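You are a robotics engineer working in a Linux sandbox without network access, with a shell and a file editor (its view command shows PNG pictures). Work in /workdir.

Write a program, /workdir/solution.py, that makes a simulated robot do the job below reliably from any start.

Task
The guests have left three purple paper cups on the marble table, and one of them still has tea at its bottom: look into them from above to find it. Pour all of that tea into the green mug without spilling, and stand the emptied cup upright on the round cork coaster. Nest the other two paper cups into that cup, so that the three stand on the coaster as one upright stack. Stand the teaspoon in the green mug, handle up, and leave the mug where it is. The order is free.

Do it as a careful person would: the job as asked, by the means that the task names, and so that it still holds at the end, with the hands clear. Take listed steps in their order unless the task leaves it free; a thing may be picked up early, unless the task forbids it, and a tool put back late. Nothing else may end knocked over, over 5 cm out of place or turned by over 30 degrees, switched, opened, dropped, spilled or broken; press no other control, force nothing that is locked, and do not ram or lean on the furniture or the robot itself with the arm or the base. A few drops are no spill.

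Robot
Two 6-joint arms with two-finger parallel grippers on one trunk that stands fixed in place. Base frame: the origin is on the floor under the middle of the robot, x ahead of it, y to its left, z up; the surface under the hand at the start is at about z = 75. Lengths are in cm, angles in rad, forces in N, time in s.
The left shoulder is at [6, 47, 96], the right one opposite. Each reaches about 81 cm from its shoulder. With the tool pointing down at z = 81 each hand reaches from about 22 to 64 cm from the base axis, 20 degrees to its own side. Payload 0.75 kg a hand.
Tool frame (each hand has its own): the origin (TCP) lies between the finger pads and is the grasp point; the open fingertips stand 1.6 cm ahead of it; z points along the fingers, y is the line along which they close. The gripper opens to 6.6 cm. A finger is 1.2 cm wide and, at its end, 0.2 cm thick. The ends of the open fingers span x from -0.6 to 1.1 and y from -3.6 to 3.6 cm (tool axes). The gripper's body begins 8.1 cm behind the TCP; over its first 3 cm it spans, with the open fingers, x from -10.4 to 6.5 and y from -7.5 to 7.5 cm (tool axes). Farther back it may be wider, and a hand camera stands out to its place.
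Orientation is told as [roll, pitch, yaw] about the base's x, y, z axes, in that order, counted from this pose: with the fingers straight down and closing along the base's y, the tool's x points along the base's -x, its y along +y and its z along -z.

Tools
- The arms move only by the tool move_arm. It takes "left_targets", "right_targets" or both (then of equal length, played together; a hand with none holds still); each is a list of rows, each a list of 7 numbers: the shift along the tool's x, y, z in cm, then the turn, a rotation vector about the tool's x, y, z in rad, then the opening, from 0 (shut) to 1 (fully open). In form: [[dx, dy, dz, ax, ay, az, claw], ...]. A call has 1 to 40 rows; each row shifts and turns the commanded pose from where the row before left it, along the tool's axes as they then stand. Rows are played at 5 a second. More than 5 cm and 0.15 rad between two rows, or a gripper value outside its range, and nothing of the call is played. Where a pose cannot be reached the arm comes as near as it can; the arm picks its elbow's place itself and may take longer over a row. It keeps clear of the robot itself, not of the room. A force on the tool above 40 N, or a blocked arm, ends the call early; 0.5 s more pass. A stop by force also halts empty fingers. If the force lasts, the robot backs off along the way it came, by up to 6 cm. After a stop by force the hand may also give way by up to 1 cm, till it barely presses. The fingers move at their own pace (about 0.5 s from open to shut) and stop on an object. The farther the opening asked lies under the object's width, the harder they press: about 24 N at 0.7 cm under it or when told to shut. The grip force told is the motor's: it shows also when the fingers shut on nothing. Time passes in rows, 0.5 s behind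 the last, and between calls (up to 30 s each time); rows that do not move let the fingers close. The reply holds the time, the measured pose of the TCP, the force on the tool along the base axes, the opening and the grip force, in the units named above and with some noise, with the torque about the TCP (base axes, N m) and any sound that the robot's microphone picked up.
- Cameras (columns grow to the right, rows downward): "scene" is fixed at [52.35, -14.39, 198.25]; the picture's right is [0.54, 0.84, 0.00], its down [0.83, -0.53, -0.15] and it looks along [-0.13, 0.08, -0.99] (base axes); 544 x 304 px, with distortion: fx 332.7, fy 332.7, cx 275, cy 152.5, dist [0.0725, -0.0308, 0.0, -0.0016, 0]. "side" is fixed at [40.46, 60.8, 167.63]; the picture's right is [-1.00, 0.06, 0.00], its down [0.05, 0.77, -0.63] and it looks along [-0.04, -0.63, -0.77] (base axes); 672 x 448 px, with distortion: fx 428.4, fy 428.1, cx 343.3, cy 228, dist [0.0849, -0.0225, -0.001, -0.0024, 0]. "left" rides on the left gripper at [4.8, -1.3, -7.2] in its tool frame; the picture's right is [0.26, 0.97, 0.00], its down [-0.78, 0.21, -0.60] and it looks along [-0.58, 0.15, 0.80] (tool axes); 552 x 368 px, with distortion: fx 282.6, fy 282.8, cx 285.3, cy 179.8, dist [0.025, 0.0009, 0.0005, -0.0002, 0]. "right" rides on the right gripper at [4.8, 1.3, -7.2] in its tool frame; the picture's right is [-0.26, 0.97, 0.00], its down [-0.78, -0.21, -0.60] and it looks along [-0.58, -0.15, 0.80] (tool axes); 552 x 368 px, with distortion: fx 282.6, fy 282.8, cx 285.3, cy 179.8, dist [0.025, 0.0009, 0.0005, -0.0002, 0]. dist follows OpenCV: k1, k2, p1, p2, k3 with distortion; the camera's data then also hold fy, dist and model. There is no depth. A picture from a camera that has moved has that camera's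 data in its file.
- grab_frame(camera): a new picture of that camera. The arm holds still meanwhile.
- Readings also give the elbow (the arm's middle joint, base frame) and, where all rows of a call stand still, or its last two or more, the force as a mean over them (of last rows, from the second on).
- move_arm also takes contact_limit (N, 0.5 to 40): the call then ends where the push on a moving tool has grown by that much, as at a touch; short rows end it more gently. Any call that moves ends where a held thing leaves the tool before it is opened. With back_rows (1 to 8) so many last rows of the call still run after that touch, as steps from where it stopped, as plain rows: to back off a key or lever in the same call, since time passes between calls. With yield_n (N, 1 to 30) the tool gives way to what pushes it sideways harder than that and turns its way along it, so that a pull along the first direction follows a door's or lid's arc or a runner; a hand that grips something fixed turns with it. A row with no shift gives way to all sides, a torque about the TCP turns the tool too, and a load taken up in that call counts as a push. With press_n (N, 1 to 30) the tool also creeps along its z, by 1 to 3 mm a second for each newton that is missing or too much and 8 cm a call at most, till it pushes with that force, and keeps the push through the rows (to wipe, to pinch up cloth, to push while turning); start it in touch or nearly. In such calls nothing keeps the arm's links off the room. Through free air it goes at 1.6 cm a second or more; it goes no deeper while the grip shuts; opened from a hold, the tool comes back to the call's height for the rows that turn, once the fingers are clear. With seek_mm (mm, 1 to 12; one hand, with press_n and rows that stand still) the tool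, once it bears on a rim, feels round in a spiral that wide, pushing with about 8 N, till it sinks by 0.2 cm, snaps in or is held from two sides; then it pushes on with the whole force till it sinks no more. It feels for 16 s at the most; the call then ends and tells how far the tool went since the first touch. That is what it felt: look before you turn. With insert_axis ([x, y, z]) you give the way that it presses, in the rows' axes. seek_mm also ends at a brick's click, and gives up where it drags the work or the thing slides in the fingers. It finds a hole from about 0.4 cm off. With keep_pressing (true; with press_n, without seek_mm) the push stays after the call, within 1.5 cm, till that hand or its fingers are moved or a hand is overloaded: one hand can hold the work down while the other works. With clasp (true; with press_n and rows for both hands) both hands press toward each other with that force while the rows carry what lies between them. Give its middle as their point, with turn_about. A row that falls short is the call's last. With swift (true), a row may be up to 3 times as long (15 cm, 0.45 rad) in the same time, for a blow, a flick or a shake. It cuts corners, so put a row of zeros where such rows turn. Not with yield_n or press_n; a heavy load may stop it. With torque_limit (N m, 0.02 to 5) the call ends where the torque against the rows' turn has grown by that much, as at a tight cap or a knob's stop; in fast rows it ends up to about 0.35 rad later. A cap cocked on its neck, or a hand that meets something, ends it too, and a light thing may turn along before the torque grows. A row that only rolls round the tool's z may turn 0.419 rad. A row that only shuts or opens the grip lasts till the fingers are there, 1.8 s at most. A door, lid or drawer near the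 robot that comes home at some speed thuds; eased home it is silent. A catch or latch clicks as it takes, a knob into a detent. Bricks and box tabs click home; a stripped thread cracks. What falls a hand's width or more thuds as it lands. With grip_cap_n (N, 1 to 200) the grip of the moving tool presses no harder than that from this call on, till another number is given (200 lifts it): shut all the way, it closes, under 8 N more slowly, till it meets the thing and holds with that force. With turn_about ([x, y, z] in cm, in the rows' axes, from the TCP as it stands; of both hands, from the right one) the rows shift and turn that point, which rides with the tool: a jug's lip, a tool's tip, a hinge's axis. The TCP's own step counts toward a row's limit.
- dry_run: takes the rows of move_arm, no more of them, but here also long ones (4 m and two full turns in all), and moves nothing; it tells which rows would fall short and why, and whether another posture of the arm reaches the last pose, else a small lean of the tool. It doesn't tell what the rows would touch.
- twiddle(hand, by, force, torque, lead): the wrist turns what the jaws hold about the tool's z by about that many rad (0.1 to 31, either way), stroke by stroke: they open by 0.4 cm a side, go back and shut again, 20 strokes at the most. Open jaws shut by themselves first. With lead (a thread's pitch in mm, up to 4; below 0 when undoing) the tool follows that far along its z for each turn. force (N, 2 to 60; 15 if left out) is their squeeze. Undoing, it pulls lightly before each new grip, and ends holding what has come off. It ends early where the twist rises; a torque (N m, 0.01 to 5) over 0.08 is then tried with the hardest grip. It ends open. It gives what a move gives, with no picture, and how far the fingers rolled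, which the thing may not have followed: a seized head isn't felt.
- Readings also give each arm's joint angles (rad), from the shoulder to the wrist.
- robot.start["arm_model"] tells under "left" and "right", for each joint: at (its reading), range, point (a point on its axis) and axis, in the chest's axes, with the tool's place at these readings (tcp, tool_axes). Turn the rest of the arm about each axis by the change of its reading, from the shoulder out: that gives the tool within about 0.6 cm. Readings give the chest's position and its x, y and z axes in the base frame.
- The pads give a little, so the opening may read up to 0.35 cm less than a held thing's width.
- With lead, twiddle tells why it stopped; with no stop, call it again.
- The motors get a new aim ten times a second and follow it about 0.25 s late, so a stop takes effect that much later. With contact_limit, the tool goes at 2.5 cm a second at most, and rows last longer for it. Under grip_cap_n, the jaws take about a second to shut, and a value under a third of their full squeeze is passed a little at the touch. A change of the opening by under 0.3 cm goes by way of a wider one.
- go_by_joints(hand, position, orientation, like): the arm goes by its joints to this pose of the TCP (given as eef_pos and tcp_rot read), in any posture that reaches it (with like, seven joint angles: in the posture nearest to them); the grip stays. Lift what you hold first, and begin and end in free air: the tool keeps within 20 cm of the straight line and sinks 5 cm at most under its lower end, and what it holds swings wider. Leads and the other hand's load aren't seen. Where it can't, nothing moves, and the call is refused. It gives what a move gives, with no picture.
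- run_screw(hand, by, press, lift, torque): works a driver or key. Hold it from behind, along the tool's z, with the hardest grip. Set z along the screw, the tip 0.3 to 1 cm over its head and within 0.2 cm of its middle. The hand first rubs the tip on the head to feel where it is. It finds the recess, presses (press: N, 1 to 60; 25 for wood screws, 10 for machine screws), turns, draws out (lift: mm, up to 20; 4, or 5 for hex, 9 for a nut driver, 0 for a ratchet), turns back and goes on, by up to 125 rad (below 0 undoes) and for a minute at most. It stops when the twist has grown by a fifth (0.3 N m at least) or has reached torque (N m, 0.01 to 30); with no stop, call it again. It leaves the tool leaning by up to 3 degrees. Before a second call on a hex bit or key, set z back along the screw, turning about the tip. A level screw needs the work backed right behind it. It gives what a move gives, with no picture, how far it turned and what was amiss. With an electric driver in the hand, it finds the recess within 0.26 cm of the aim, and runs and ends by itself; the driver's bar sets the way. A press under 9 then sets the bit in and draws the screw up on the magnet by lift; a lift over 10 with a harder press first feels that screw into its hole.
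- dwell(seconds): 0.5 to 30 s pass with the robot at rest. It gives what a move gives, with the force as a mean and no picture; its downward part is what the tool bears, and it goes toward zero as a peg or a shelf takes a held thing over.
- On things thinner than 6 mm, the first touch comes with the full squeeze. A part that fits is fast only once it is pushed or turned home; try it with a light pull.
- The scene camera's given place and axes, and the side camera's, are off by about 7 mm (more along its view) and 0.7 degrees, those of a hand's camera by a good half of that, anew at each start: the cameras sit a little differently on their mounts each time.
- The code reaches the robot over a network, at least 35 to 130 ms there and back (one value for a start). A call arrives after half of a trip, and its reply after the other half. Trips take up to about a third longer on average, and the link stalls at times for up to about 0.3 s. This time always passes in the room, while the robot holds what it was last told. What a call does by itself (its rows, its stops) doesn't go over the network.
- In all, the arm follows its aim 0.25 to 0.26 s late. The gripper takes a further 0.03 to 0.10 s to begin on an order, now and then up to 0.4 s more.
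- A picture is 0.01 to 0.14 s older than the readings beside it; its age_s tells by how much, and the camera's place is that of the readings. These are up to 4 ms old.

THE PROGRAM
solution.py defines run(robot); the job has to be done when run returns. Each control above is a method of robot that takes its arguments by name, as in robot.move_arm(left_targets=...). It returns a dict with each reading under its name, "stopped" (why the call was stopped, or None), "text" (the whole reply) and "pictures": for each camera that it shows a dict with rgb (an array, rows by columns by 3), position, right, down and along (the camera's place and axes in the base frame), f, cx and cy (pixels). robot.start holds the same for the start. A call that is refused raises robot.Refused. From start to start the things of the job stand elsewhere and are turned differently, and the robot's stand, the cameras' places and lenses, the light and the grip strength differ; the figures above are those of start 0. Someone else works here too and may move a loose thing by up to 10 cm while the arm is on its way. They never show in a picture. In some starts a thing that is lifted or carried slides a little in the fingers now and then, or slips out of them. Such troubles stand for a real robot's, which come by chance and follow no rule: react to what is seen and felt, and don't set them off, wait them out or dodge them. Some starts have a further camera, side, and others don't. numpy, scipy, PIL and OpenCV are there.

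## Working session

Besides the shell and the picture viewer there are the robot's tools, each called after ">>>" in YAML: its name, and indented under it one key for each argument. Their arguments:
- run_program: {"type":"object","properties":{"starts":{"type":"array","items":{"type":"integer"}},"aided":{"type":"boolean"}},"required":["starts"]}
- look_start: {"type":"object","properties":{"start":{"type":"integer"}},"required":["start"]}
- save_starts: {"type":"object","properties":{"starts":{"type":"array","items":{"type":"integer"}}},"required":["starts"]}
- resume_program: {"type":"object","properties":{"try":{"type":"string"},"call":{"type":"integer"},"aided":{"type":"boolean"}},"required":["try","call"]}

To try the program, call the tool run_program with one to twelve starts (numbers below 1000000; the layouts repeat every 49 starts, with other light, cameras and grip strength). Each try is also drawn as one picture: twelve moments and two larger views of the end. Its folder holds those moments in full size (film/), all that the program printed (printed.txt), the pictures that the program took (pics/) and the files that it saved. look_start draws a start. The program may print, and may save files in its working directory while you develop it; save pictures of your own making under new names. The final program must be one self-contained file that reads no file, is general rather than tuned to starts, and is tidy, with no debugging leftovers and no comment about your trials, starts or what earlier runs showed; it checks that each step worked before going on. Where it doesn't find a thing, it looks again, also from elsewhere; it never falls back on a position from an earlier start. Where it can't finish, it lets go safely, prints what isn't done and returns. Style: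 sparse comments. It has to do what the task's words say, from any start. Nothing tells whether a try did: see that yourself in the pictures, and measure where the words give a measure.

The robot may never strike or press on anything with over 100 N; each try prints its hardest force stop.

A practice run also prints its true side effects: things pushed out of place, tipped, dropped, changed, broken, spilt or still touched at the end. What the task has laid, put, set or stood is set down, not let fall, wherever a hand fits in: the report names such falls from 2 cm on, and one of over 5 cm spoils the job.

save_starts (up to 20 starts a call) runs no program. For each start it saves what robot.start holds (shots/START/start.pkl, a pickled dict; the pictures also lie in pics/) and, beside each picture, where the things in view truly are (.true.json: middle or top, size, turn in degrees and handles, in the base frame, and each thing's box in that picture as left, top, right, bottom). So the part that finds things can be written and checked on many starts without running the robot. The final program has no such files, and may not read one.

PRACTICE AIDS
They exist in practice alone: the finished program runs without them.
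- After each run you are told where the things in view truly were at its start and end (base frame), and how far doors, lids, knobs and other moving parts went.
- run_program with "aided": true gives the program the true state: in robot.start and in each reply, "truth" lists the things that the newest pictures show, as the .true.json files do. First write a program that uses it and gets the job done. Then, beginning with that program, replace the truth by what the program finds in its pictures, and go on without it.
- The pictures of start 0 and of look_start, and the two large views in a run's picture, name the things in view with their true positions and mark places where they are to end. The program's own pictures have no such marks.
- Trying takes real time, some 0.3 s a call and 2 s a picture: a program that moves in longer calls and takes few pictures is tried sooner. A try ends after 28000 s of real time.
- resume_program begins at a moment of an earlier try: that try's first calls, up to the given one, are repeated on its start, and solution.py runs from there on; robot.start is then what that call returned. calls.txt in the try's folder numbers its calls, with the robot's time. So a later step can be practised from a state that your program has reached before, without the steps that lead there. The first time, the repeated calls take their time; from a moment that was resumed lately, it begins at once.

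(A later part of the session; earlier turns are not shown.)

>>> run_program:
  starts: [5100,5115,5124,5126,5127,5131,5132,5135,5136,5138,5139,5116]

```text
start 5100: the program ran to its end; ended at 391 s after 210 calls; force stops 0; side effects: none; picture: runs/070_start5100/film.png
truly, at the start (base frame, cm): used paper cup middle [37.0, 17.7, 82.7], turned 59.0 degrees; mug middle [36.6, -3.2, 79.7], turned -58.0 degrees; coaster top [32.2, 33.4, 75.6], turned -30.0 degrees; used paper cup middle [58.3, 25.0, 82.7], turned 144.0 degrees; used paper cup middle [38.7, 48.6, 82.7], turned -48.0 degrees; cup far top [58.3, 25.0, 75.9], turned 144.0 degrees; teaspoon middle [40.3, -32.6, 75.7], turned 121.0 degrees; mug green top [35.6, -1.7, 75.7], turned -58.0 degrees; coaster middle [32.2, 33.4, 75.3], turned -30.0 degrees
truly, at the end (base frame, cm): used paper cup middle [32.5, 33.8, 83.3], turned 69.0 degrees; mug middle [36.6, -3.2, 79.7], turned -58.0 degrees; coaster top [32.2, 33.4, 75.6], turned -30.0 degrees; used paper cup middle [32.5, 33.8, 84.7], turned -57.0 degrees; cup near top [32.5, 33.8, 76.5], turned 69.0 degrees; used paper cup middle [32.5, 33.8, 86.0], turned 159.0 degrees; cup right top [32.5, 33.8, 77.8], turned -57.0 degrees; teaspoon middle [37.5, -1.4, 81.9], turned -158.0 degrees; mug green top [35.6, -1.7, 75.7], turned -58.0 degrees; coaster middle [32.2, 33.4, 75.3], turned -30.0 degrees
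All done.

start 5115: the program ran to its end; ended at 459 s after 256 calls; force stops 0; side effects: none; picture: runs/070_start5115/film.png
truly, at the start (base frame, cm): used paper cup middle [50.2, 3.1, 82.7], turned -148.0 degrees; mug middle [42.2, -18.0, 79.7], turned 101.0 degrees; coaster top [39.1, 32.5, 75.6], turned -144.0 degrees; used paper cup middle [59.9, 26.3, 82.7], turned -161.0 degrees; used paper cup middle [55.6, 42.2, 82.7], turned -18.0 degrees; cup far top [59.9, 26.3, 75.9], turned -161.0 degrees; teaspoon middle [51.2, -52.7, 75.7], turned -177.0 degrees; mug green top [42.5, -19.8, 75.7], turned 101.0 degrees; coaster middle [39.1, 32.5, 75.3], turned -144.0 degrees
truly, at the end (base frame, cm): used paper cup middle [39.0, 32.5, 83.3], turned -102.0 degrees; mug middle [42.2, -18.0, 79.7], turned 101.0 degrees; coaster top [39.1, 32.5, 75.6], turned -144.0 degrees; used paper cup middle [39.0, 32.5, 84.7], turned -30.0 degrees; cup near top [39.0, 32.5, 76.5], turned -102.0 degrees; used paper cup middle [39.0, 32.5, 86.3], turned -159.0 degrees; cup right top [39.0, 32.5, 77.8], turned -30.0 degrees; teaspoon middle [41.0, -17.6, 82.3], turned -57.0 degrees; mug green top [42.5, -19.8, 75.7], turned 101.0 degrees; coaster middle [39.1, 32.5, 75.3], turned -144.0 degrees
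All done.

start 5124: the program ran to its end; ended at 403 s after 234 calls; force stops 0; side effects: none; picture: runs/070_start5124/film.png
truly, at the start (base frame, cm): used paper cup middle [37.9, 7.5, 82.7], turned -8.0 degrees; mug middle [49.2, -17.4, 79.7], turned 176.0 degrees; coaster top [37.7, 20.6, 75.6], turned -112.0 degrees; used paper cup middle [65.3, 10.2, 82.7], turned -143.0 degrees; used paper cup middle [54.6, 35.5, 82.7], turned -161.0 degrees; cup far top [65.3, 10.2, 75.9], turned -143.0 degrees; teaspoon middle [46.9, -43.9, 75.7], turned 153.0 degrees; mug green top [51.0, -17.5, 75.7], turned 176.0 degrees; coaster middle [37.7, 20.6, 75.3], turned -112.0 degrees
truly, at the end (base frame, cm): used paper cup middle [37.8, 20.3, 83.3], turned 8.0 degrees; mug middle [49.2, -17.4, 79.7], turned 176.0 degrees; coaster top [37.7, 20.6, 75.6], turned -112.0 degrees; used paper cup middle [37.8, 20.3, 84.7], turned 170.0 degrees; cup near top [37.8, 20.3, 76.5], turned 8.0 degrees; used paper cup middle [37.8, 20.3, 86.0], turned 152.0 degrees; cup right top [37.8, 20.3, 77.8], turned 170.0 degrees; teaspoon middle [53.2, -18.6, 82.2], turned 149.0 degrees; mug green top [51.0, -17.5, 75.7], turned 176.0 degrees
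All done.

start 5126: the program ran to its end; ended at 409 s after 222 calls; force stops 0; side effects: none; picture: runs/070_start5126/film.png
truly, at the start (base frame, cm): used paper cup middle [37.5, 7.3, 82.7], turned -89.0 degrees; mug middle [53.7, -8.8, 79.7], turned -16.0 degrees; coaster top [37.1, 24.2, 75.6], turned 157.0 degrees; used paper cup middle [58.2, 27.7, 82.7], turned 48.0 degrees; used paper cup middle [42.4, 46.4, 82.7], turned 60.0 degrees; cup far top [58.2, 27.7, 75.9], turned 48.0 degrees; teaspoon middle [50.8, -34.6, 75.7], turned 82.0 degrees; mug green top [52.0, -8.3, 75.7], turned -16.0 degrees; coaster middle [37.1, 24.2, 75.3], turned 157.0 degrees
truly, at the end (base frame, cm): used paper cup middle [36.9, 24.0, 83.3], turned -65.0 degrees; mug middle [53.7, -8.8, 79.7], turned -16.0 degrees; coaster top [37.1, 24.2, 75.6], turned 157.0 degrees; used paper cup middle [36.9, 24.0, 85.1], turned 37.0 degrees; cup near top [36.9, 24.0, 76.5], turned -65.0 degrees; used paper cup middle [36.9, 24.0, 86.5], turned 19.0 degrees; cup far top [36.9, 24.0, 78.3], turned 37.0 degrees; teaspoon middle [54.5, -8.7, 82.3], turned 179.0 degrees; mug green top [52.0, -8.3, 75.7], turned -16.0 degrees
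All done.

start 5127: the program ran to its end; ended at 422 s after 237 calls; force stops 0; side effects: none; picture: runs/070_start5127/film.png
truly, at the start (base frame, cm): used paper cup middle [27.5, 16.9, 82.7], turned -46.0 degrees; mug middle [38.5, -2.9, 79.7], turned -55.0 degrees; coaster top [28.8, 31.7, 75.6], turned 167.0 degrees; used paper cup middle [48.9, 23.1, 82.7], turned 55.0 degrees; used paper cup middle [30.0, 49.0, 82.7], turned -49.0 degrees; teaspoon middle [32.8, -35.1, 75.7], turned -70.0 degrees; mug green top [37.5, -1.4, 75.7], turned -55.0 degrees; coaster middle [28.8, 31.7, 75.3], turned 167.0 degrees
truly, at the end (base frame, cm): used paper cup middle [29.3, 32.6, 83.3], turned -17.0 degrees; mug middle [38.5, -2.9, 79.7], turned -55.0 degrees; coaster top [28.8, 31.7, 75.6], turned 167.0 degrees; used paper cup middle [29.3, 32.6, 84.7], turned -72.0 degrees; cup near top [29.3, 32.6, 76.5], turned -17.0 degrees; used paper cup middle [29.3, 32.6, 86.4], turned 49.0 degrees; cup right top [29.3, 32.6, 77.8], turned -72.0 degrees; teaspoon middle [37.0, 0.6, 82.0], turned -78.0 degrees; mug green top [37.5, -1.4, 75.7], turned -55.0 degrees; coaster middle [28.8, 31.7, 75.3], turned 167.0 degrees
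Setback: the teaspoon's handle is not in the fingers
All done.

start 5131: the program ran to its end; ended at 366 s after 196 calls; force stops 0; side effects: none; picture: runs/070_start5131/film.png
truly, at the start (base frame, cm): used paper cup middle [27.3, 20.6, 82.7], turned 74.0 degrees; mug middle [28.3, 5.4, 79.7], turned -166.0 degrees; coaster top [33.3, 33.8, 75.6], turned 101.0 degrees; used paper cup middle [55.3, 27.6, 82.7], turned 53.0 degrees; used paper cup middle [39.7, 49.6, 82.7], turned -95.0 degrees; cup far top [55.3, 27.6, 75.9], turned 53.0 degrees; teaspoon middle [27.6, -21.9, 75.7], turned -66.0 degrees; mug green top [30.0, 5.8, 75.7], turned -166.0 degrees; coaster middle [33.3, 33.8, 75.3], turned 101.0 degrees
truly, at the end (base frame, cm): used paper cup middle [33.3, 33.8, 83.3], turned 104.0 degrees; mug middle [28.3, 5.4, 79.7], turned -166.0 degrees; coaster top [33.3, 33.8, 75.6], turned 101.0 degrees; used paper cup middle [33.3, 33.8, 84.9], turned -109.0 degrees; cup near top [33.3, 33.8, 76.5], turned 104.0 degrees; used paper cup middle [33.3, 33.8, 86.2], turned 36.0 degrees; cup right top [33.3, 33.8, 78.0], turned -109.0 degrees; teaspoon middle [29.0, 7.4, 81.9], turned -61.0 degrees; mug green top [30.0, 5.8, 75.7], turned -166.0 degrees; coaster middle [33.3, 33.8, 75.3], turned 101.0 degrees
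All done.

start 5132: the program ran to its end; ended at 437 s after 233 calls; force stops 0; side effects: none; picture: runs/070_start5132/film.png
truly, at the start (base frame, cm): used paper cup middle [33.3, 9.8, 82.7], turned 123.0 degrees; mug middle [43.0, -14.1, 79.7], turned -96.0 degrees; coaster top [31.3, 25.5, 75.6], turned 43.0 degrees; used paper cup middle [50.7, 28.6, 82.7], turned 165.0 degrees; cup near top [33.3, 9.8, 75.9], turned 123.0 degrees; used paper cup middle [37.4, 48.8, 82.7], turned -153.0 degrees; cup far top [50.7, 28.6, 75.9], turned 165.0 degrees; teaspoon middle [40.9, -45.4, 75.7], turned -47.0 degrees; mug green top [43.2, -12.3, 75.7], turned -96.0 degrees; coaster middle [31.3, 25.5, 75.3], turned 43.0 degrees
truly, at the end (base frame, cm): used paper cup middle [31.3, 25.8, 83.3], turned 136.0 degrees; mug middle [43.0, -14.1, 79.7], turned -96.0 degrees; coaster top [31.4, 25.5, 75.6], turned 43.0 degrees; used paper cup middle [31.3, 25.8, 84.7], turned 154.0 degrees; cup near top [31.3, 25.8, 76.5], turned 136.0 degrees; used paper cup middle [31.3, 25.8, 86.4], turned 159.0 degrees; cup far top [31.3, 25.8, 77.8], turned 154.0 degrees; teaspoon middle [42.9, -9.7, 82.3], turned -81.0 degrees
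All done.

start 5135: the program ran to its end; ended at 352 s after 207 calls; force stops 0; side effects: none; picture: runs/070_start5135/film.png
truly, at the start (base frame, cm): used paper cup middle [35.8, 6.1, 82.7], turned 92.0 degrees; mug middle [34.8, -6.2, 79.7], turned -30.0 degrees; coaster top [36.2, 23.0, 75.6], turned -12.0 degrees; used paper cup middle [61.8, 12.6, 82.7], turned 163.0 degrees; used paper cup middle [45.0, 40.0, 82.7], turned 32.0 degrees; cup far top [61.8, 12.6, 75.9], turned 163.0 degrees; teaspoon middle [43.1, -40.0, 75.7], turned -68.0 degrees; mug green top [33.2, -5.3, 75.7], turned -30.0 degrees; coaster middle [36.2, 23.0, 75.3], turned -12.0 degrees
truly, at the end (base frame, cm): used paper cup middle [36.2, 22.8, 83.3], turned 121.0 degrees; mug middle [34.8, -6.2, 79.7], turned -30.0 degrees; coaster top [36.3, 23.0, 75.6], turned -12.0 degrees; used paper cup middle [36.2, 22.8, 85.0], turned -1.0 degrees; cup near top [36.2, 22.8, 76.5], turned 121.0 degrees; used paper cup middle [36.2, 22.8, 86.5], turned 146.0 degrees; cup right top [36.2, 22.8, 78.1], turned -1.0 degrees; teaspoon middle [32.0, -3.2, 82.2], turned -58.0 degrees; mug green top [33.2, -5.3, 75.7], turned -30.0 degrees
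All done.

start 5136: the program ran to its end; ended at 433 s after 232 calls; force stops 0; side effects: none; picture: runs/070_start5136/film.png
truly, at the start (base frame, cm): used paper cup middle [37.8, 1.6, 82.7], turned 121.0 degrees; mug middle [32.5, -26.7, 79.7], turned -78.0 degrees; coaster top [30.9, 26.6, 75.6], turned 5.0 degrees; used paper cup middle [55.5, 17.9, 82.7], turned -29.0 degrees; used paper cup middle [44.9, 39.5, 82.7], turned 156.0 degrees; cup far top [55.5, 17.9, 75.9], turned -29.0 degrees; teaspoon middle [36.5, -47.7, 75.7], turned -93.0 degrees; mug green top [32.1, -24.9, 75.7], turned -78.0 degrees; coaster middle [30.9, 26.6, 75.3], turned 5.0 degrees
truly, at the end (base frame, cm): used paper cup middle [31.1, 26.9, 83.3], turned 166.0 degrees; mug middle [32.5, -26.7, 79.7], turned -78.0 degrees; coaster top [30.9, 26.6, 75.6], turned 5.0 degrees; used paper cup middle [31.1, 26.9, 85.1], turned 142.0 degrees; cup near top [31.1, 26.9, 76.5], turned 166.0 degrees; used paper cup middle [31.1, 26.9, 86.5], turned -39.0 degrees; cup right top [31.1, 26.9, 78.3], turned 142.0 degrees; teaspoon middle [31.0, -22.6, 82.3], turned -73.0 degrees; mug green top [32.1, -24.9, 75.7], turned -78.0 degrees; coaster middle [30.9, 26.6, 75.3], turned 5.0 degrees
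All done.

start 5138: the program ran to its end; ended at 374 s after 200 calls; force stops 0; side effects: none; picture: runs/070_start5138/film.png
truly, at the start (base frame, cm): used paper cup middle [34.9, 20.3, 82.7], turned -54.0 degrees; mug middle [42.0, 4.9, 79.7], turned -63.0 degrees; coaster top [35.8, 36.0, 75.6], turned 49.0 degrees; used paper cup middle [56.6, 31.3, 82.7], turned 42.0 degrees; used paper cup middle [49.4, 50.4, 82.7], turned -86.0 degrees; cup far top [56.6, 31.3, 75.9], turned 42.0 degrees; teaspoon middle [34.6, -30.6, 75.7], turned -50.0 degrees; mug green top [41.2, 6.5, 75.7], turned -63.0 degrees; coaster middle [35.8, 36.0, 75.3], turned 49.0 degrees
truly, at the end (base frame, cm): used paper cup middle [35.7, 35.5, 83.3], turned -43.0 degrees; mug middle [42.0, 4.9, 79.7], turned -63.0 degrees; coaster top [35.8, 36.0, 75.6], turned 49.0 degrees; used paper cup middle [35.7, 35.5, 84.7], turned -115.0 degrees; cup near top [35.7, 35.5, 76.5], turned -43.0 degrees; used paper cup middle [35.7, 35.5, 86.5], turned 37.0 degrees; cup right top [35.7, 35.5, 77.8], turned -115.0 degrees; teaspoon middle [41.2, 8.6, 82.0], turned -87.0 degrees; mug green top [41.2, 6.5, 75.7], turned -63.0 degrees; coaster middle [35.8, 36.0, 75.3], turned 49.0 degrees
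All done.

start 5139: the program ran to its end; ended at 385 s after 223 calls; force stops 0; side effects: none; picture: runs/070_start5139/film.png
truly, at the start (base frame, cm): used paper cup middle [34.0, 8.6, 82.7], turned 87.0 degrees; mug middle [51.5, -9.4, 79.7], turned -49.0 degrees; coaster top [36.8, 22.5, 75.6], turned 161.0 degrees; used paper cup middle [57.1, 18.0, 82.7], turned 4.0 degrees; used paper cup middle [40.9, 45.8, 82.7], turned 129.0 degrees; cup far top [57.1, 18.0, 75.9], turned 4.0 degrees; teaspoon middle [38.9, -51.6, 75.7], turned -8.0 degrees; mug green top [50.3, -8.1, 75.7], turned -49.0 degrees; coaster middle [36.8, 22.5, 75.3], turned 161.0 degrees
truly, at the end (base frame, cm): used paper cup middle [37.0, 22.6, 83.3], turned 104.0 degrees; mug middle [51.5, -9.4, 79.7], turned -49.0 degrees; coaster top [36.8, 22.5, 75.6], turned 160.0 degrees; used paper cup middle [37.0, 22.6, 84.9], turned -7.0 degrees; cup near top [37.0, 22.6, 76.5], turned 104.0 degrees; used paper cup middle [37.0, 22.6, 86.2], turned 83.0 degrees; cup far top [37.0, 22.6, 78.1], turned -7.0 degrees; teaspoon middle [50.6, -6.1, 82.0], turned -108.0 degrees; mug green top [50.3, -8.1, 75.7], turned -49.0 degrees
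All done.

start 5116: the program ran to its end; ended at 390 s after 206 calls; force stops 0; side effects: none; picture: runs/070_start5116/film.png
truly, at the start (base frame, cm): used paper cup middle [35.3, 20.1, 82.7], turned -2.0 degrees; mug middle [30.3, -3.5, 79.7], turned -88.0 degrees; coaster top [35.3, 39.1, 75.6], turned -88.0 degrees; used paper cup middle [53.6, 31.1, 82.7], turned -37.0 degrees; used paper cup middle [39.5, 57.4, 82.7], turned 70.0 degrees; teaspoon middle [31.0, -20.5, 75.7], turned -176.0 degrees; mug green top [30.2, -1.7, 75.7], turned -88.0 degrees; coaster middle [35.3, 39.1, 75.3], turned -88.0 degrees
truly, at the end (base frame, cm): used paper cup middle [35.3, 39.4, 83.3], turned 28.0 degrees; mug middle [30.3, -3.5, 79.7], turned -88.0 degrees; coaster top [35.3, 39.1, 75.6], turned -88.0 degrees; used paper cup middle [35.3, 39.4, 85.0], turned 42.0 degrees; cup near top [35.3, 39.4, 76.5], turned 28.0 degrees; used paper cup middle [35.3, 39.4, 86.8], turned -20.0 degrees; cup right top [35.3, 39.4, 78.2], turned 42.0 degrees; teaspoon middle [29.0, 0.4, 82.2], turned -65.0 degrees; mug green top [30.2, -1.7, 75.7], turned -88.0 degrees; coaster middle [35.3, 39.1, 75.3], turned -88.0 degrees
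All done.
```

```bash
cd /workdir && cp solution.py old/run070.py && cat src/1_geometry.py src/2_vision.py
```

```text
"""Pour the tea into the mug, nest the paper cups on the coaster, stand the spoon in the mug.

Lengths are in cm, angles in rad and poses are 4x4 matrices. The arms and the cameras are
calibrated against each other on the round edges of the cups, the mug and the coaster.
"""
from collections import namedtuple
from contextlib import suppress
from copy import copy
from functools import cache
from itertools import product

import cv2
import numpy as np
from scipy.ndimage import map_coordinates, maximum_filter1d
from scipy.spatial import ConvexHull
from scipy.spatial.transform import Rotation

X, Y, Z = 0, 1, 2
UP = np.array([0.0, 0.0, 1.0])
TABLE = 75.0
WORK_AREA = np.array([[20.0, -68.0], [80.0, 72.0]])
PLATFORM_FRONT, PLATFORM_TOP = 19.7, 83.5

Ring = namedtuple("Ring", "radius bead height")
RINGS = {"cup": Ring(4.46, 0.19, 15.31), "mug": Ring(3.74, 0.1, 9.4), "coaster": Ring(4.8, 0.27, 0.33)}
CUP_HEIGHT, CUP_FOOT, CUP_TAPER, BAND_HEIGHT, NESTED_HEIGHT = 15.5, 2.88, 0.1, 13.04, 1.3
MUG_HEIGHT, MUG_RADIUS, MUG_HANDLE_REACH = 9.5, 3.9, 7.7
COASTER_HEIGHT = 0.6

SIDE = {"left": -1, "right": 1}
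UPPER_ARM, ELBOW_OFFSET, FOREARM, WRIST_TO_TCP = 30.0, 6.0, 30.0, 19.97
JOINT_MIN = np.array([-1.9, -1.3, 0.45, -2.9, 0.25, -2.93])
JOINT_MAX = np.array([1.9, 1.15, 2.7, 2.9, 2.08, 2.93])
FULL_OPENING, FINGERTIP, PAD_MIDDLE = 6.6, 1.6, 0.25


class Setback(Exception):
    """A step did not work out; it may be tried again after a fresh look."""


# ---------------------------------------------------------------- geometry

def turn(axis, angle):
    angle = np.asarray(angle, float)
    i, j = (axis + 1) % 3, (axis + 2) % 3
    pose = np.zeros(angle.shape + (4, 4)) + np.eye(4)
    pose[..., i, i] = pose[..., j, j] = np.cos(angle)
    pose[..., j, i] = np.sin(angle)
    pose[..., i, j] = -pose[..., j, i]
    return pose


def vector(*parts):
    return np.stack(np.broadcast_arrays(*parts), -1).astype(float)


def at(point):
    pose = np.zeros(np.shape(point)[:-1] + (4, 4)) + np.eye(4)
    pose[..., :3, 3] = point
    return pose


def shift(x, y, z):
    return at(vector(x, y, z))


def nudge(step):
    """Poses from shifts and rotation vectors."""
    pose = at(step[..., :3])
    turns = Rotation.from_rotvec(np.array(step[..., 3:]).reshape(-1, 3))
    pose[..., :3, :3] = turns.as_matrix().reshape(step.shape[:-1] + (3, 3))
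    return pose


def rotation_vector(pose):
    turns = Rotation.from_matrix(np.array(pose[..., :3, :3]).reshape(-1, 3, 3))
    return turns.as_rotvec().reshape(pose.shape[:-2] + (3,))


def heading_of(pose):
    """The part of a pose's turn that is about the upright."""
    return np.arctan2(pose[Y, X] - pose[X, Y], pose[X, X] + pose[Y, Y])


def raised(pose, height):
    return shift(0, 0, height) @ pose


def origin(pose):
    return pose[..., :3, 3]


def apply(pose, points):
    return points @ np.swapaxes(pose[..., :3, :3], -1, -2) + pose[..., None, :3, 3]


def inverse(pose):
    return np.linalg.inv(pose)


def length(v):
    return np.linalg.norm(v, axis=-1)


def unit(v):
    return v / (length(v)[..., None] + 1e-9)


def around(count):
    return np.arange(count) * 2 * np.pi / count


def circle(radius, z, count=16):
    return vector(radius * np.cos(around(count)), radius * np.sin(around(count)), z)


def grid(*axes):
    return np.stack(np.meshgrid(*axes, indexing="ij"), -1).reshape(-1, len(axes)).astype(float)


def span(reach, step):
    count = int(reach / step)
    return np.arange(-count, count + 1) * step


def apart(pose, other, points):
    """How far a thing's points lie apart, at most, in two poses."""
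    return length(apply(pose, points) - apply(other, points)).max()


def glide(start, goal, steps=12):
    share = np.linspace(0, 1, steps + 1)[:, None]
    poses = start @ nudge(share * np.r_[0, 0, 0, rotation_vector(inverse(start) @ goal)])
    poses[:, :3, 3] = origin(start) + share * (origin(goal) - origin(start))
    return poses


def midway(pose, other):
    return glide(pose, other, 2)[1]


def cheapest(costs, most=None):
    """Indices of the finite costs, lowest first."""
    return np.argsort(costs)[:np.isfinite(costs).sum()][:most]


def cup_radius(z):
    return CUP_FOOT + CUP_TAPER * z


def cup_grip(hand, lean, depth):
    """The cup's pose in the tool's axes when its wall is pinched; it hangs where the hand's camera sees it."""
    slant = np.maximum(0.157 - 0.04 * depth, CUP_TAPER)  # the rolled rim props a shallow pinch off the wall
    wall = shift(0.15 * depth - cup_radius(CUP_HEIGHT), 0, CUP_HEIGHT - depth) @ turn(Y, -slant)
    return inverse(wall @ turn(Z, SIDE[hand] * np.pi / 2) @ turn(Y, np.pi - lean) @ shift(-PAD_MIDDLE, 0, 0))


def shoulder(hand):
    return np.array([6.0, -47.0 * SIDE[hand], 96.0])


def links(hand, q):
    """Poses of the upper arm, the forearm and the tool."""
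    s = SIDE[hand]
    upper = at(shoulder(hand)) @ turn(Z, s * q[..., 0]) @ turn(Y, q[..., 1])
    fore = upper @ shift(ELBOW_OFFSET, 0, UPPER_ARM) @ turn(Y, q[..., 2])
    wrist = turn(Z, s * q[..., 3]) @ turn(Y, q[..., 4]) @ turn(Z, s * q[..., 5])
    return upper, fore, fore @ shift(0, 0, FOREARM) @ wrist @ shift(0, 0, WRIST_TO_TCP)


def tool_pose(hand, q):
    return links(hand, q)[2]


def joints_for(hand, pose):
    """Joint angles for tool poses; beyond reach the elbow comes out under its limit."""
    s = SIDE[hand]
    wrist = origin(pose) - WRIST_TO_TCP * pose[..., :3, Z] - shoulder(hand)
    upper, skew = np.hypot(ELBOW_OFFSET, UPPER_ARM), np.arctan2(ELBOW_OFFSET, UPPER_ARM)
    heading = np.arctan2(wrist[..., Y], wrist[..., X])
    bend = np.arccos(np.clip((length(wrist) ** 2 - upper ** 2 - FOREARM ** 2) / (2 * upper * FOREARM), -1, 1))
    pitch = (np.arctan2(length(wrist[..., :2]), wrist[..., Z])
             - np.arctan2(FOREARM * np.sin(bend), upper + FOREARM * np.cos(bend)))
    rest = turn(Y, -pitch - bend) @ turn(Z, -heading) @ pose
    return vector(s * heading, pitch - skew, bend + skew, s * np.arctan2(rest[..., 1, 2], rest[..., 0, 2]),
                  np.arccos(np.clip(rest[..., 2, 2], -1, 1)), s * np.arctan2(rest[..., 2, 1], -rest[..., 2, 0]))


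# ---------------------------------------------------------------- vision

Fit = namedtuple("Fit", "pose covariance seen support")
Line = namedtuple("Line", "points normals channel taps weights bloom")
EDGE_BLOOM = 0.22
MUG_BODY = np.vstack([circle(radius, z, 96) for radius, z in ((4, 2), (4, 5), (5, 8), (6, 8))])
CHANNELS = {
    "light": lambda r, g, b: (r + g) / 2,
    "warm": lambda r, g, b: 200 * (r - b) / (r + b + 30),
    "green": lambda r, g, b: 200 * (g - np.maximum(r, b)) / (g + 30),
    "tea": lambda r, g, b: (r + 1) * (b + 1) / (g + 1) ** 2,
    "red": lambda r, g, b: (r + 1) / (g + 1),
    "glare": lambda r, g, b: cv2.dilate(g, np.ones((9, 9), np.uint8)),
}


def camera_pose(picture):
    u, _, vt = np.linalg.svd(np.array([picture["right"], picture["down"], picture["along"]], float).T)
    pose = at(np.asarray(picture["position"], float))
    pose[:3, :3] = u @ vt
    return pose


def sample(image, pixels):
    return map_coordinates(image, [pixels[..., 1], pixels[..., 0]], order=1, mode="nearest")


class View:
    """A picture, where it was taken from, and which parts of it are known to be blocked."""

    def __init__(self, camera, picture, usual=None):
        self.camera, self.usual = camera, usual
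        self.rgb = np.asarray(picture["rgb"], np.float32)
        self.told_pose = self.pose = camera_pose(picture)
        self.focal = np.array([picture["f"], picture.get("fy", picture["f"])], float)
        self.centre = np.array([picture["cx"], picture["cy"]], float)
        self.distortion = picture.get("dist", np.zeros(5))
        self.blocked = np.zeros(self.rgb.shape[:2], np.uint8)
        self.channels = {}

    @property
    def eye(self):
        return origin(self.pose)

    def channel(self, name, blur=0.7):
        key = name, round(blur, 1)
        if key not in self.channels:
            self.channels[key] = CHANNELS[name](*cv2.split(cv2.GaussianBlur(self.rgb, (0, 0), key[1])))
        return self.channels[key]

    def usual_levels(self):
        """The colour cast and brightness of the camera, if the picture is a wide one."""
        return {name: np.median(self.channel(name)) for name in ("warm", "green", "light")}

    def depth(self, points):
        return (points - self.eye) @ self.pose[:3, Z]

    def pixels_per_cm(self, points):
        return self.focal[0] / np.maximum(self.depth(points), 5.0)

    def project(self, points):
        local = (points - self.eye) @ self.pose[:3, :3]
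        x, y = (local[..., i] / np.maximum(local[..., Z], 0.3) for i in (X, Y))
        k1, k2, p1, p2, k3 = self.distortion
        r2 = np.minimum(x * x + y * y, 2.0)
        gain = 1 + r2 * (k1 + r2 * (k2 + r2 * k3)) + 2 * (p1 * y + p2 * x) * (r2 < 2)
        return vector(x * gain + p2 * r2, y * gain + p1 * r2) * self.focal + self.centre

    def shows(self, points):
        u, v = np.moveaxis(np.rint(self.project(points)).astype(int), -1, 0)
        rows, columns = self.blocked.shape
        inside = (u > 2) & (u < columns - 3) & (v > 2) & (v < rows - 3) & (self.depth(points) > 1)
        return inside & (self.blocked[v * inside, u * inside] == 0)

    def block(self, corners):
        corners = corners[self.depth(corners) > 0.3]
        if len(corners) > 2:
            cv2.fillConvexPoly(self.blocked, cv2.convexHull(np.rint(self.project(corners)).astype(np.int32)), 1)

    def block_balls(self, centres, radii):
        for centre, radius in zip(centres, radii):
            self.block(centre + circle(radius, 0, 8) @ self.pose[:3, :3].T)

    def without(self, bodies):
        """The same view with these bodies blocked too."""
        view = copy(self)
        view.blocked = self.blocked.copy()
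        for corners in bodies:
            view.block(corners)
        return view

    def values(self, name, points, blur=0.7):
        return sample(self.channel(name, blur), self.project(points[self.shows(points)]))


def ring_edge(view, kind, poses, count):
    """The outer edge of a round thing's ring, at poses of its foot."""
    ring = RINGS[kind]
    eye = apply(inverse(poses), view.eye[None])
    points = circle(ring.radius, ring.height, count)
    out = unit(np.cross(points - eye, np.cross(UP, circle(1, 0, count)))) * np.sign(eye[..., 2:] - ring.height)
    normals = unit((out @ np.swapaxes(poses[..., :3, :3], -1, -2) @ view.pose[:3, :3])[..., :2])
    return Line(apply(poses, points + ring.bead * out), normals, "warm" if kind == "coaster" else "light",
                np.ones(normals.shape) * [-1, 1], np.array([1, -1]), EDGE_BLOOM)


def gold_band(view, poses, count):
    """The middle of the double stripe round a cup, where it faces the camera."""
    eye = apply(inverse(poses), view.eye[None])
    under_rim = cup_radius(BAND_HEIGHT) + 0.25 * np.maximum(eye[..., Z] - BAND_HEIGHT, 0)
    half = np.arccos(np.minimum(under_rim / length(eye[..., :2]), 0.99))
    angle = np.arctan2(eye[..., Y], eye[..., X]) + half * np.linspace(-0.75, 0.75, count)
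    points, above, beside = (apply(poses, vector(cup_radius(z) * np.cos(a), cup_radius(z) * np.sin(a), z))
                             for a, z in ((angle, BAND_HEIGHT), (angle, BAND_HEIGHT + 0.19), (angle + 0.01, BAND_HEIGHT)))
    normals = unit(view.project(beside) - view.project(points))[..., ::-1] * [1, -1]
    stripe = ((view.project(above) - view.project(points)) * normals).sum(-1, keepdims=True)
    return Line(points, normals, "warm", stripe * [-3, -1, 1, 3], np.array([-0.5, 0.5, 0.5, -0.5]), 0.0)


def line_levels(view, line, width, blur):
    pixels = view.project(line.points)[..., None, :] + line.normals[..., None, :] * line.taps[..., None] * width
    return sample(view.channel(line.channel, blur), pixels)


def score_poses(view, kind, poses):
    count = 24
    edge = ring_edge(view, kind, poses, count)
    blur = float(np.clip(np.round(0.25 * np.median(view.pixels_per_cm(edge.points))), 0.8, 6))
    shown = view.shows(edge.points)
    contrast = np.clip(line_levels(view, edge, 1.3 * blur, blur) @ edge.weights, -25, 25) * shown
    scores = contrast.sum(-1) / np.sqrt(count * np.maximum(shown.sum(-1), count / 3))
    if kind == "mug":
        green = sample(view.channel("green"), view.project(apply(poses, MUG_BODY[::3])))
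        scores *= green.max(-1) > view.usual["green"] + 18
    return scores


def trace_line(view, line, reach):
    """How far each point misses the picture's line, how it moves with the probes, and how plain the line is."""
    pixels, normal, scale = view.project(line.points), line.normals[0], view.pixels_per_cm(line.points[0])
    offsets = np.maximum(reach * scale, 2.0)[:, None] * np.linspace(-1, 1, 33)
    across = offsets[:, :, None, None] + line.taps[0][:, None, :, None]
    image = view.channel(line.channel, 0.7 if scale.mean() < 12 else 1.2)
    levels = sample(image, pixels[0][:, None, None] + normal[:, None, None] * across)
    response = levels @ line.weights
    peaks = np.where(response == maximum_filter1d(response, 5), response, 0)
    best = np.argmax(peaks / (np.abs(levels[..., -1]) + 30) * (1 - 0.3 * np.linspace(-1, 1, 33) ** 2), 1)[:, None]
    miss, strength = (np.take_along_axis(a, best, 1)[:, 0] for a in (offsets - line.bloom, response))
    return miss, ((pixels[1:] - pixels[0]) * normal).sum(-1).T, strength, scale, view.shows(line.points[0])


def refine(view, kind, pose, slack, pinch=None):
    """Pull an outline onto the picture. The slack is about its ring's centre, or about a held cup's pinch."""
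    pivot = shift(0, 0, RINGS[kind].height) if pinch is None else at(pinch)
    probes = np.vstack([np.zeros(6), np.diag([0.01] * 3 + [0.001] * 3)])
    prior = np.diag(1 / np.square(slack))
    step = np.zeros(6)
    for reach in (0.8, 0.6, 0.4, 0.3, 0.2, 0.2) if pinch is None else (0.4, 0.3, 0.2, 0.2, 0.15):
        poses = pose @ pivot @ nudge(step + probes) @ inverse(pivot)
        lines = [ring_edge(view, kind, poses, 96)] + ([] if pinch is None else [gold_band(view, poses, 16)])
        miss, motion, strength, scale, shown = map(np.concatenate, zip(*(trace_line(view, line, reach) for line in lines)))
        jacobian, usable, tolerance = motion / probes.sum(0), shown & (strength > 6), np.maximum(0.8, 0.08 * scale)
        change = np.zeros(6)
        for _ in range(5):
            weight = usable / (1 + ((miss - jacobian @ change) / (3 * reach * tolerance)) ** 2)
            information = jacobian.T * weight @ jacobian + prior
            change = np.linalg.solve(information, jacobian.T @ (weight * miss) - prior @ step)
        step = step + change
    agreeing = usable & (np.abs(miss - jacobian @ change) < tolerance)
    parts = [np.s_[:96], np.s_[96:]][:len(lines)]
    return Fit(pose @ pivot @ nudge(step) @ inverse(pivot), np.linalg.inv(information), shown[:96].mean(),
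               np.mean([agreeing[part].sum() / max(shown[part].sum(), 6) for part in parts]))


def looks_like(view, kind, pose):
    ring = RINGS[kind]

    def level(name, points, share=50):
        values = view.values(name, apply(pose, points))
        return np.percentile(values, share) if len(values) > 5 else np.nan

    warm_as_cork, light = view.usual["warm"] + (37 if view.camera in SIDE else 31), view.usual["light"]
    inside = np.vstack([circle(f * ring.radius, ring.height, 32) for f in (0.6, 0.75, 0.9)])
    if kind == "coaster":
        return level("warm", inside, 25) > warm_as_cork and level("light", inside, 15) > 0.65 * light
    rim = circle(ring.radius - 0.1, ring.height, 48)
    lamp_reflection = view.camera not in SIDE and level("light", inside, 25) > 225
    if lamp_reflection or not (level("warm", rim) < warm_as_cork and level("light", rim, 70) > 0.95 * light):
        return False
    return kind == "cup" or level("green", MUG_BODY, 98.5) > view.usual["green"] + 24


def find_ring(view, kind, foot, reach, rise=0.0, avoid=(), most=1):
    """Fits of upright things with their foot within `reach` sideways and `rise` in height of a point."""
    across = span(reach, 0.45 if reach < 20 else 0.7)
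    feet = foot + grid(across, across, span(rise, 1.2))
    feet = feet[length(feet[:, :2] - foot[:2]) <= reach]
    feet = feet[((feet[:, :2] > WORK_AREA[0] - rise) & (feet[:, :2] < WORK_AREA[1] + rise)).all(1)]
    for other in avoid:
        feet = feet[length(feet[:, :2] - other[:2]) > 6]
    feet = feet[view.shows(feet[:, None] + circle(RINGS[kind].radius, RINGS[kind].height, 12)).mean(1) > 0.25]
    if not len(feet):
        return []
    scores = score_poses(view, kind, at(feet))
    slack = (3, 3, 3, 0.15, 0.15, 1e-3) if view.camera in SIDE else (3, 3, 3, 0.03, 0.03, 1e-3)
    fits = []
    for _ in range(2 * most + (2 if reach < 20 else 24)):
        best = np.argmax(scores)
        if scores[best] < 6 or len(fits) == most:
            break
        fit = refine(view, kind, at(feet[best]), slack)
        found = origin(fit.pose)
        height_doubt = rise + 0.8 + 4e-4 * length(found - view.eye) * abs(view.eye[Z] - found[Z])
        good = (fit.seen > 0.3 and fit.support > 0.85 - 0.2 * fit.seen and abs(found[Z] - foot[Z]) < height_doubt
                and fit.pose[Z, Z] > 0.97 and all(length((found - other)[:2]) > 6 for other in avoid)
                and looks_like(view, kind, fit.pose))
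        if good:
            fits.append(fit)
        scores[length(feet[:, :2] - feet[best, :2]) < (7 if good else 1.5)] = 0
    return fits


def held_cup_scores(view, poses, blur):
    """How plainly the rim and the band both show, at each pose."""
    score = 1.0
    for line, width in ((ring_edge(view, "cup", poses, 48), 1.3 * blur), (gold_band(view, poses, 12), 1.0)):
        levels = line_levels(view, line, width, blur)
        contrast = np.clip(levels @ line.weights / (np.abs(levels[..., -1]) + 30), 0, 3)
        shown = view.shows(line.points)
        score = score * (np.sqrt(contrast) * shown).sum(-1) / np.maximum(shown.sum(-1), 7)
    return score


def find_held_cup(view, tool, expected):
    """The pose in the tool's axes of the cup between the fingers, or None if there is none."""
    lean, depth, sideways = grid(np.arange(-0.3, 0.95, 0.04), np.arange(-1.0, 2.6, 0.12), [-0.2, 0, 0.2]).T
    grips = cup_grip(view.camera, lean, depth) @ shift(0, sideways, 0)
    fits = [refine(view, "cup", tool @ grip, (0.08, 0.15, 0.4, 0.06, 0.012, 1e-3), origin(inverse(grip)))
            for grip in [expected, *grips[np.argsort(-held_cup_scores(view, tool @ grips, 2.0))[:5]]]]
    fit = max(fits, key=lambda fit: held_cup_scores(view, fit.pose, 1.2) * fit.support ** 2)
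    pinch = origin(inverse(fit.pose) @ tool @ shift(PAD_MIDDLE, 0, 0))
    if fit.support < 0.7 or pinch[Z] > CUP_HEIGHT + FINGERTIP:
        return None
    return inverse(tool) @ fit.pose @ turn(Z, np.arctan2(-pinch[Y], -pinch[X]))


def seen_through_mouth(view, kind, foot, radius, height):
    """Points of a level disc in a vessel, as far as the wall does not hide them."""
    mouth = RINGS[kind]
    points = foot + grid(span(radius, 0.15), span(radius, 0.15), [height])
    through = points + (view.eye - points) * ((mouth.height - height) / (view.eye[Z] - points[:, 2:]))
    return points[(length((points - foot)[:, :2]) < radius) & (length((through - foot)[:, :2]) < mouth.radius - 0.7)]


def shows_tea(view, kind, foot):
    """Whether a vessel's floor has the tint of tea against its wall; None if too little of it is seen."""
    floor = view.values("tea", seen_through_mouth(view, kind, foot, 2.1, 1.5), 2.0)
    wall = view.values("tea", foot + circle(RINGS[kind].radius - 0.5, RINGS[kind].height), 2.0)
    return bool(np.median(floor) > 1.25 * np.median(wall)) if len(floor) > 200 and len(wall) else None


def shows_handle_in_tea(view, mug_foot):
    """Whether something grey cuts into the tea in the mug; what is as bright as the rim is a lamp's reflection."""
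    tea = seen_through_mouth(view, "mug", mug_foot, 2.7, 3.5)
    rim = np.median(view.values("glare", mug_foot + circle(RINGS["mug"].radius, RINGS["mug"].height)))
    grey = (view.values("red", tea) < 1.3) & (view.values("light", tea) > 0.13 * rim)
    return bool((grey & (view.values("glare", tea) < 0.8 * rim)).sum() > 20)
```

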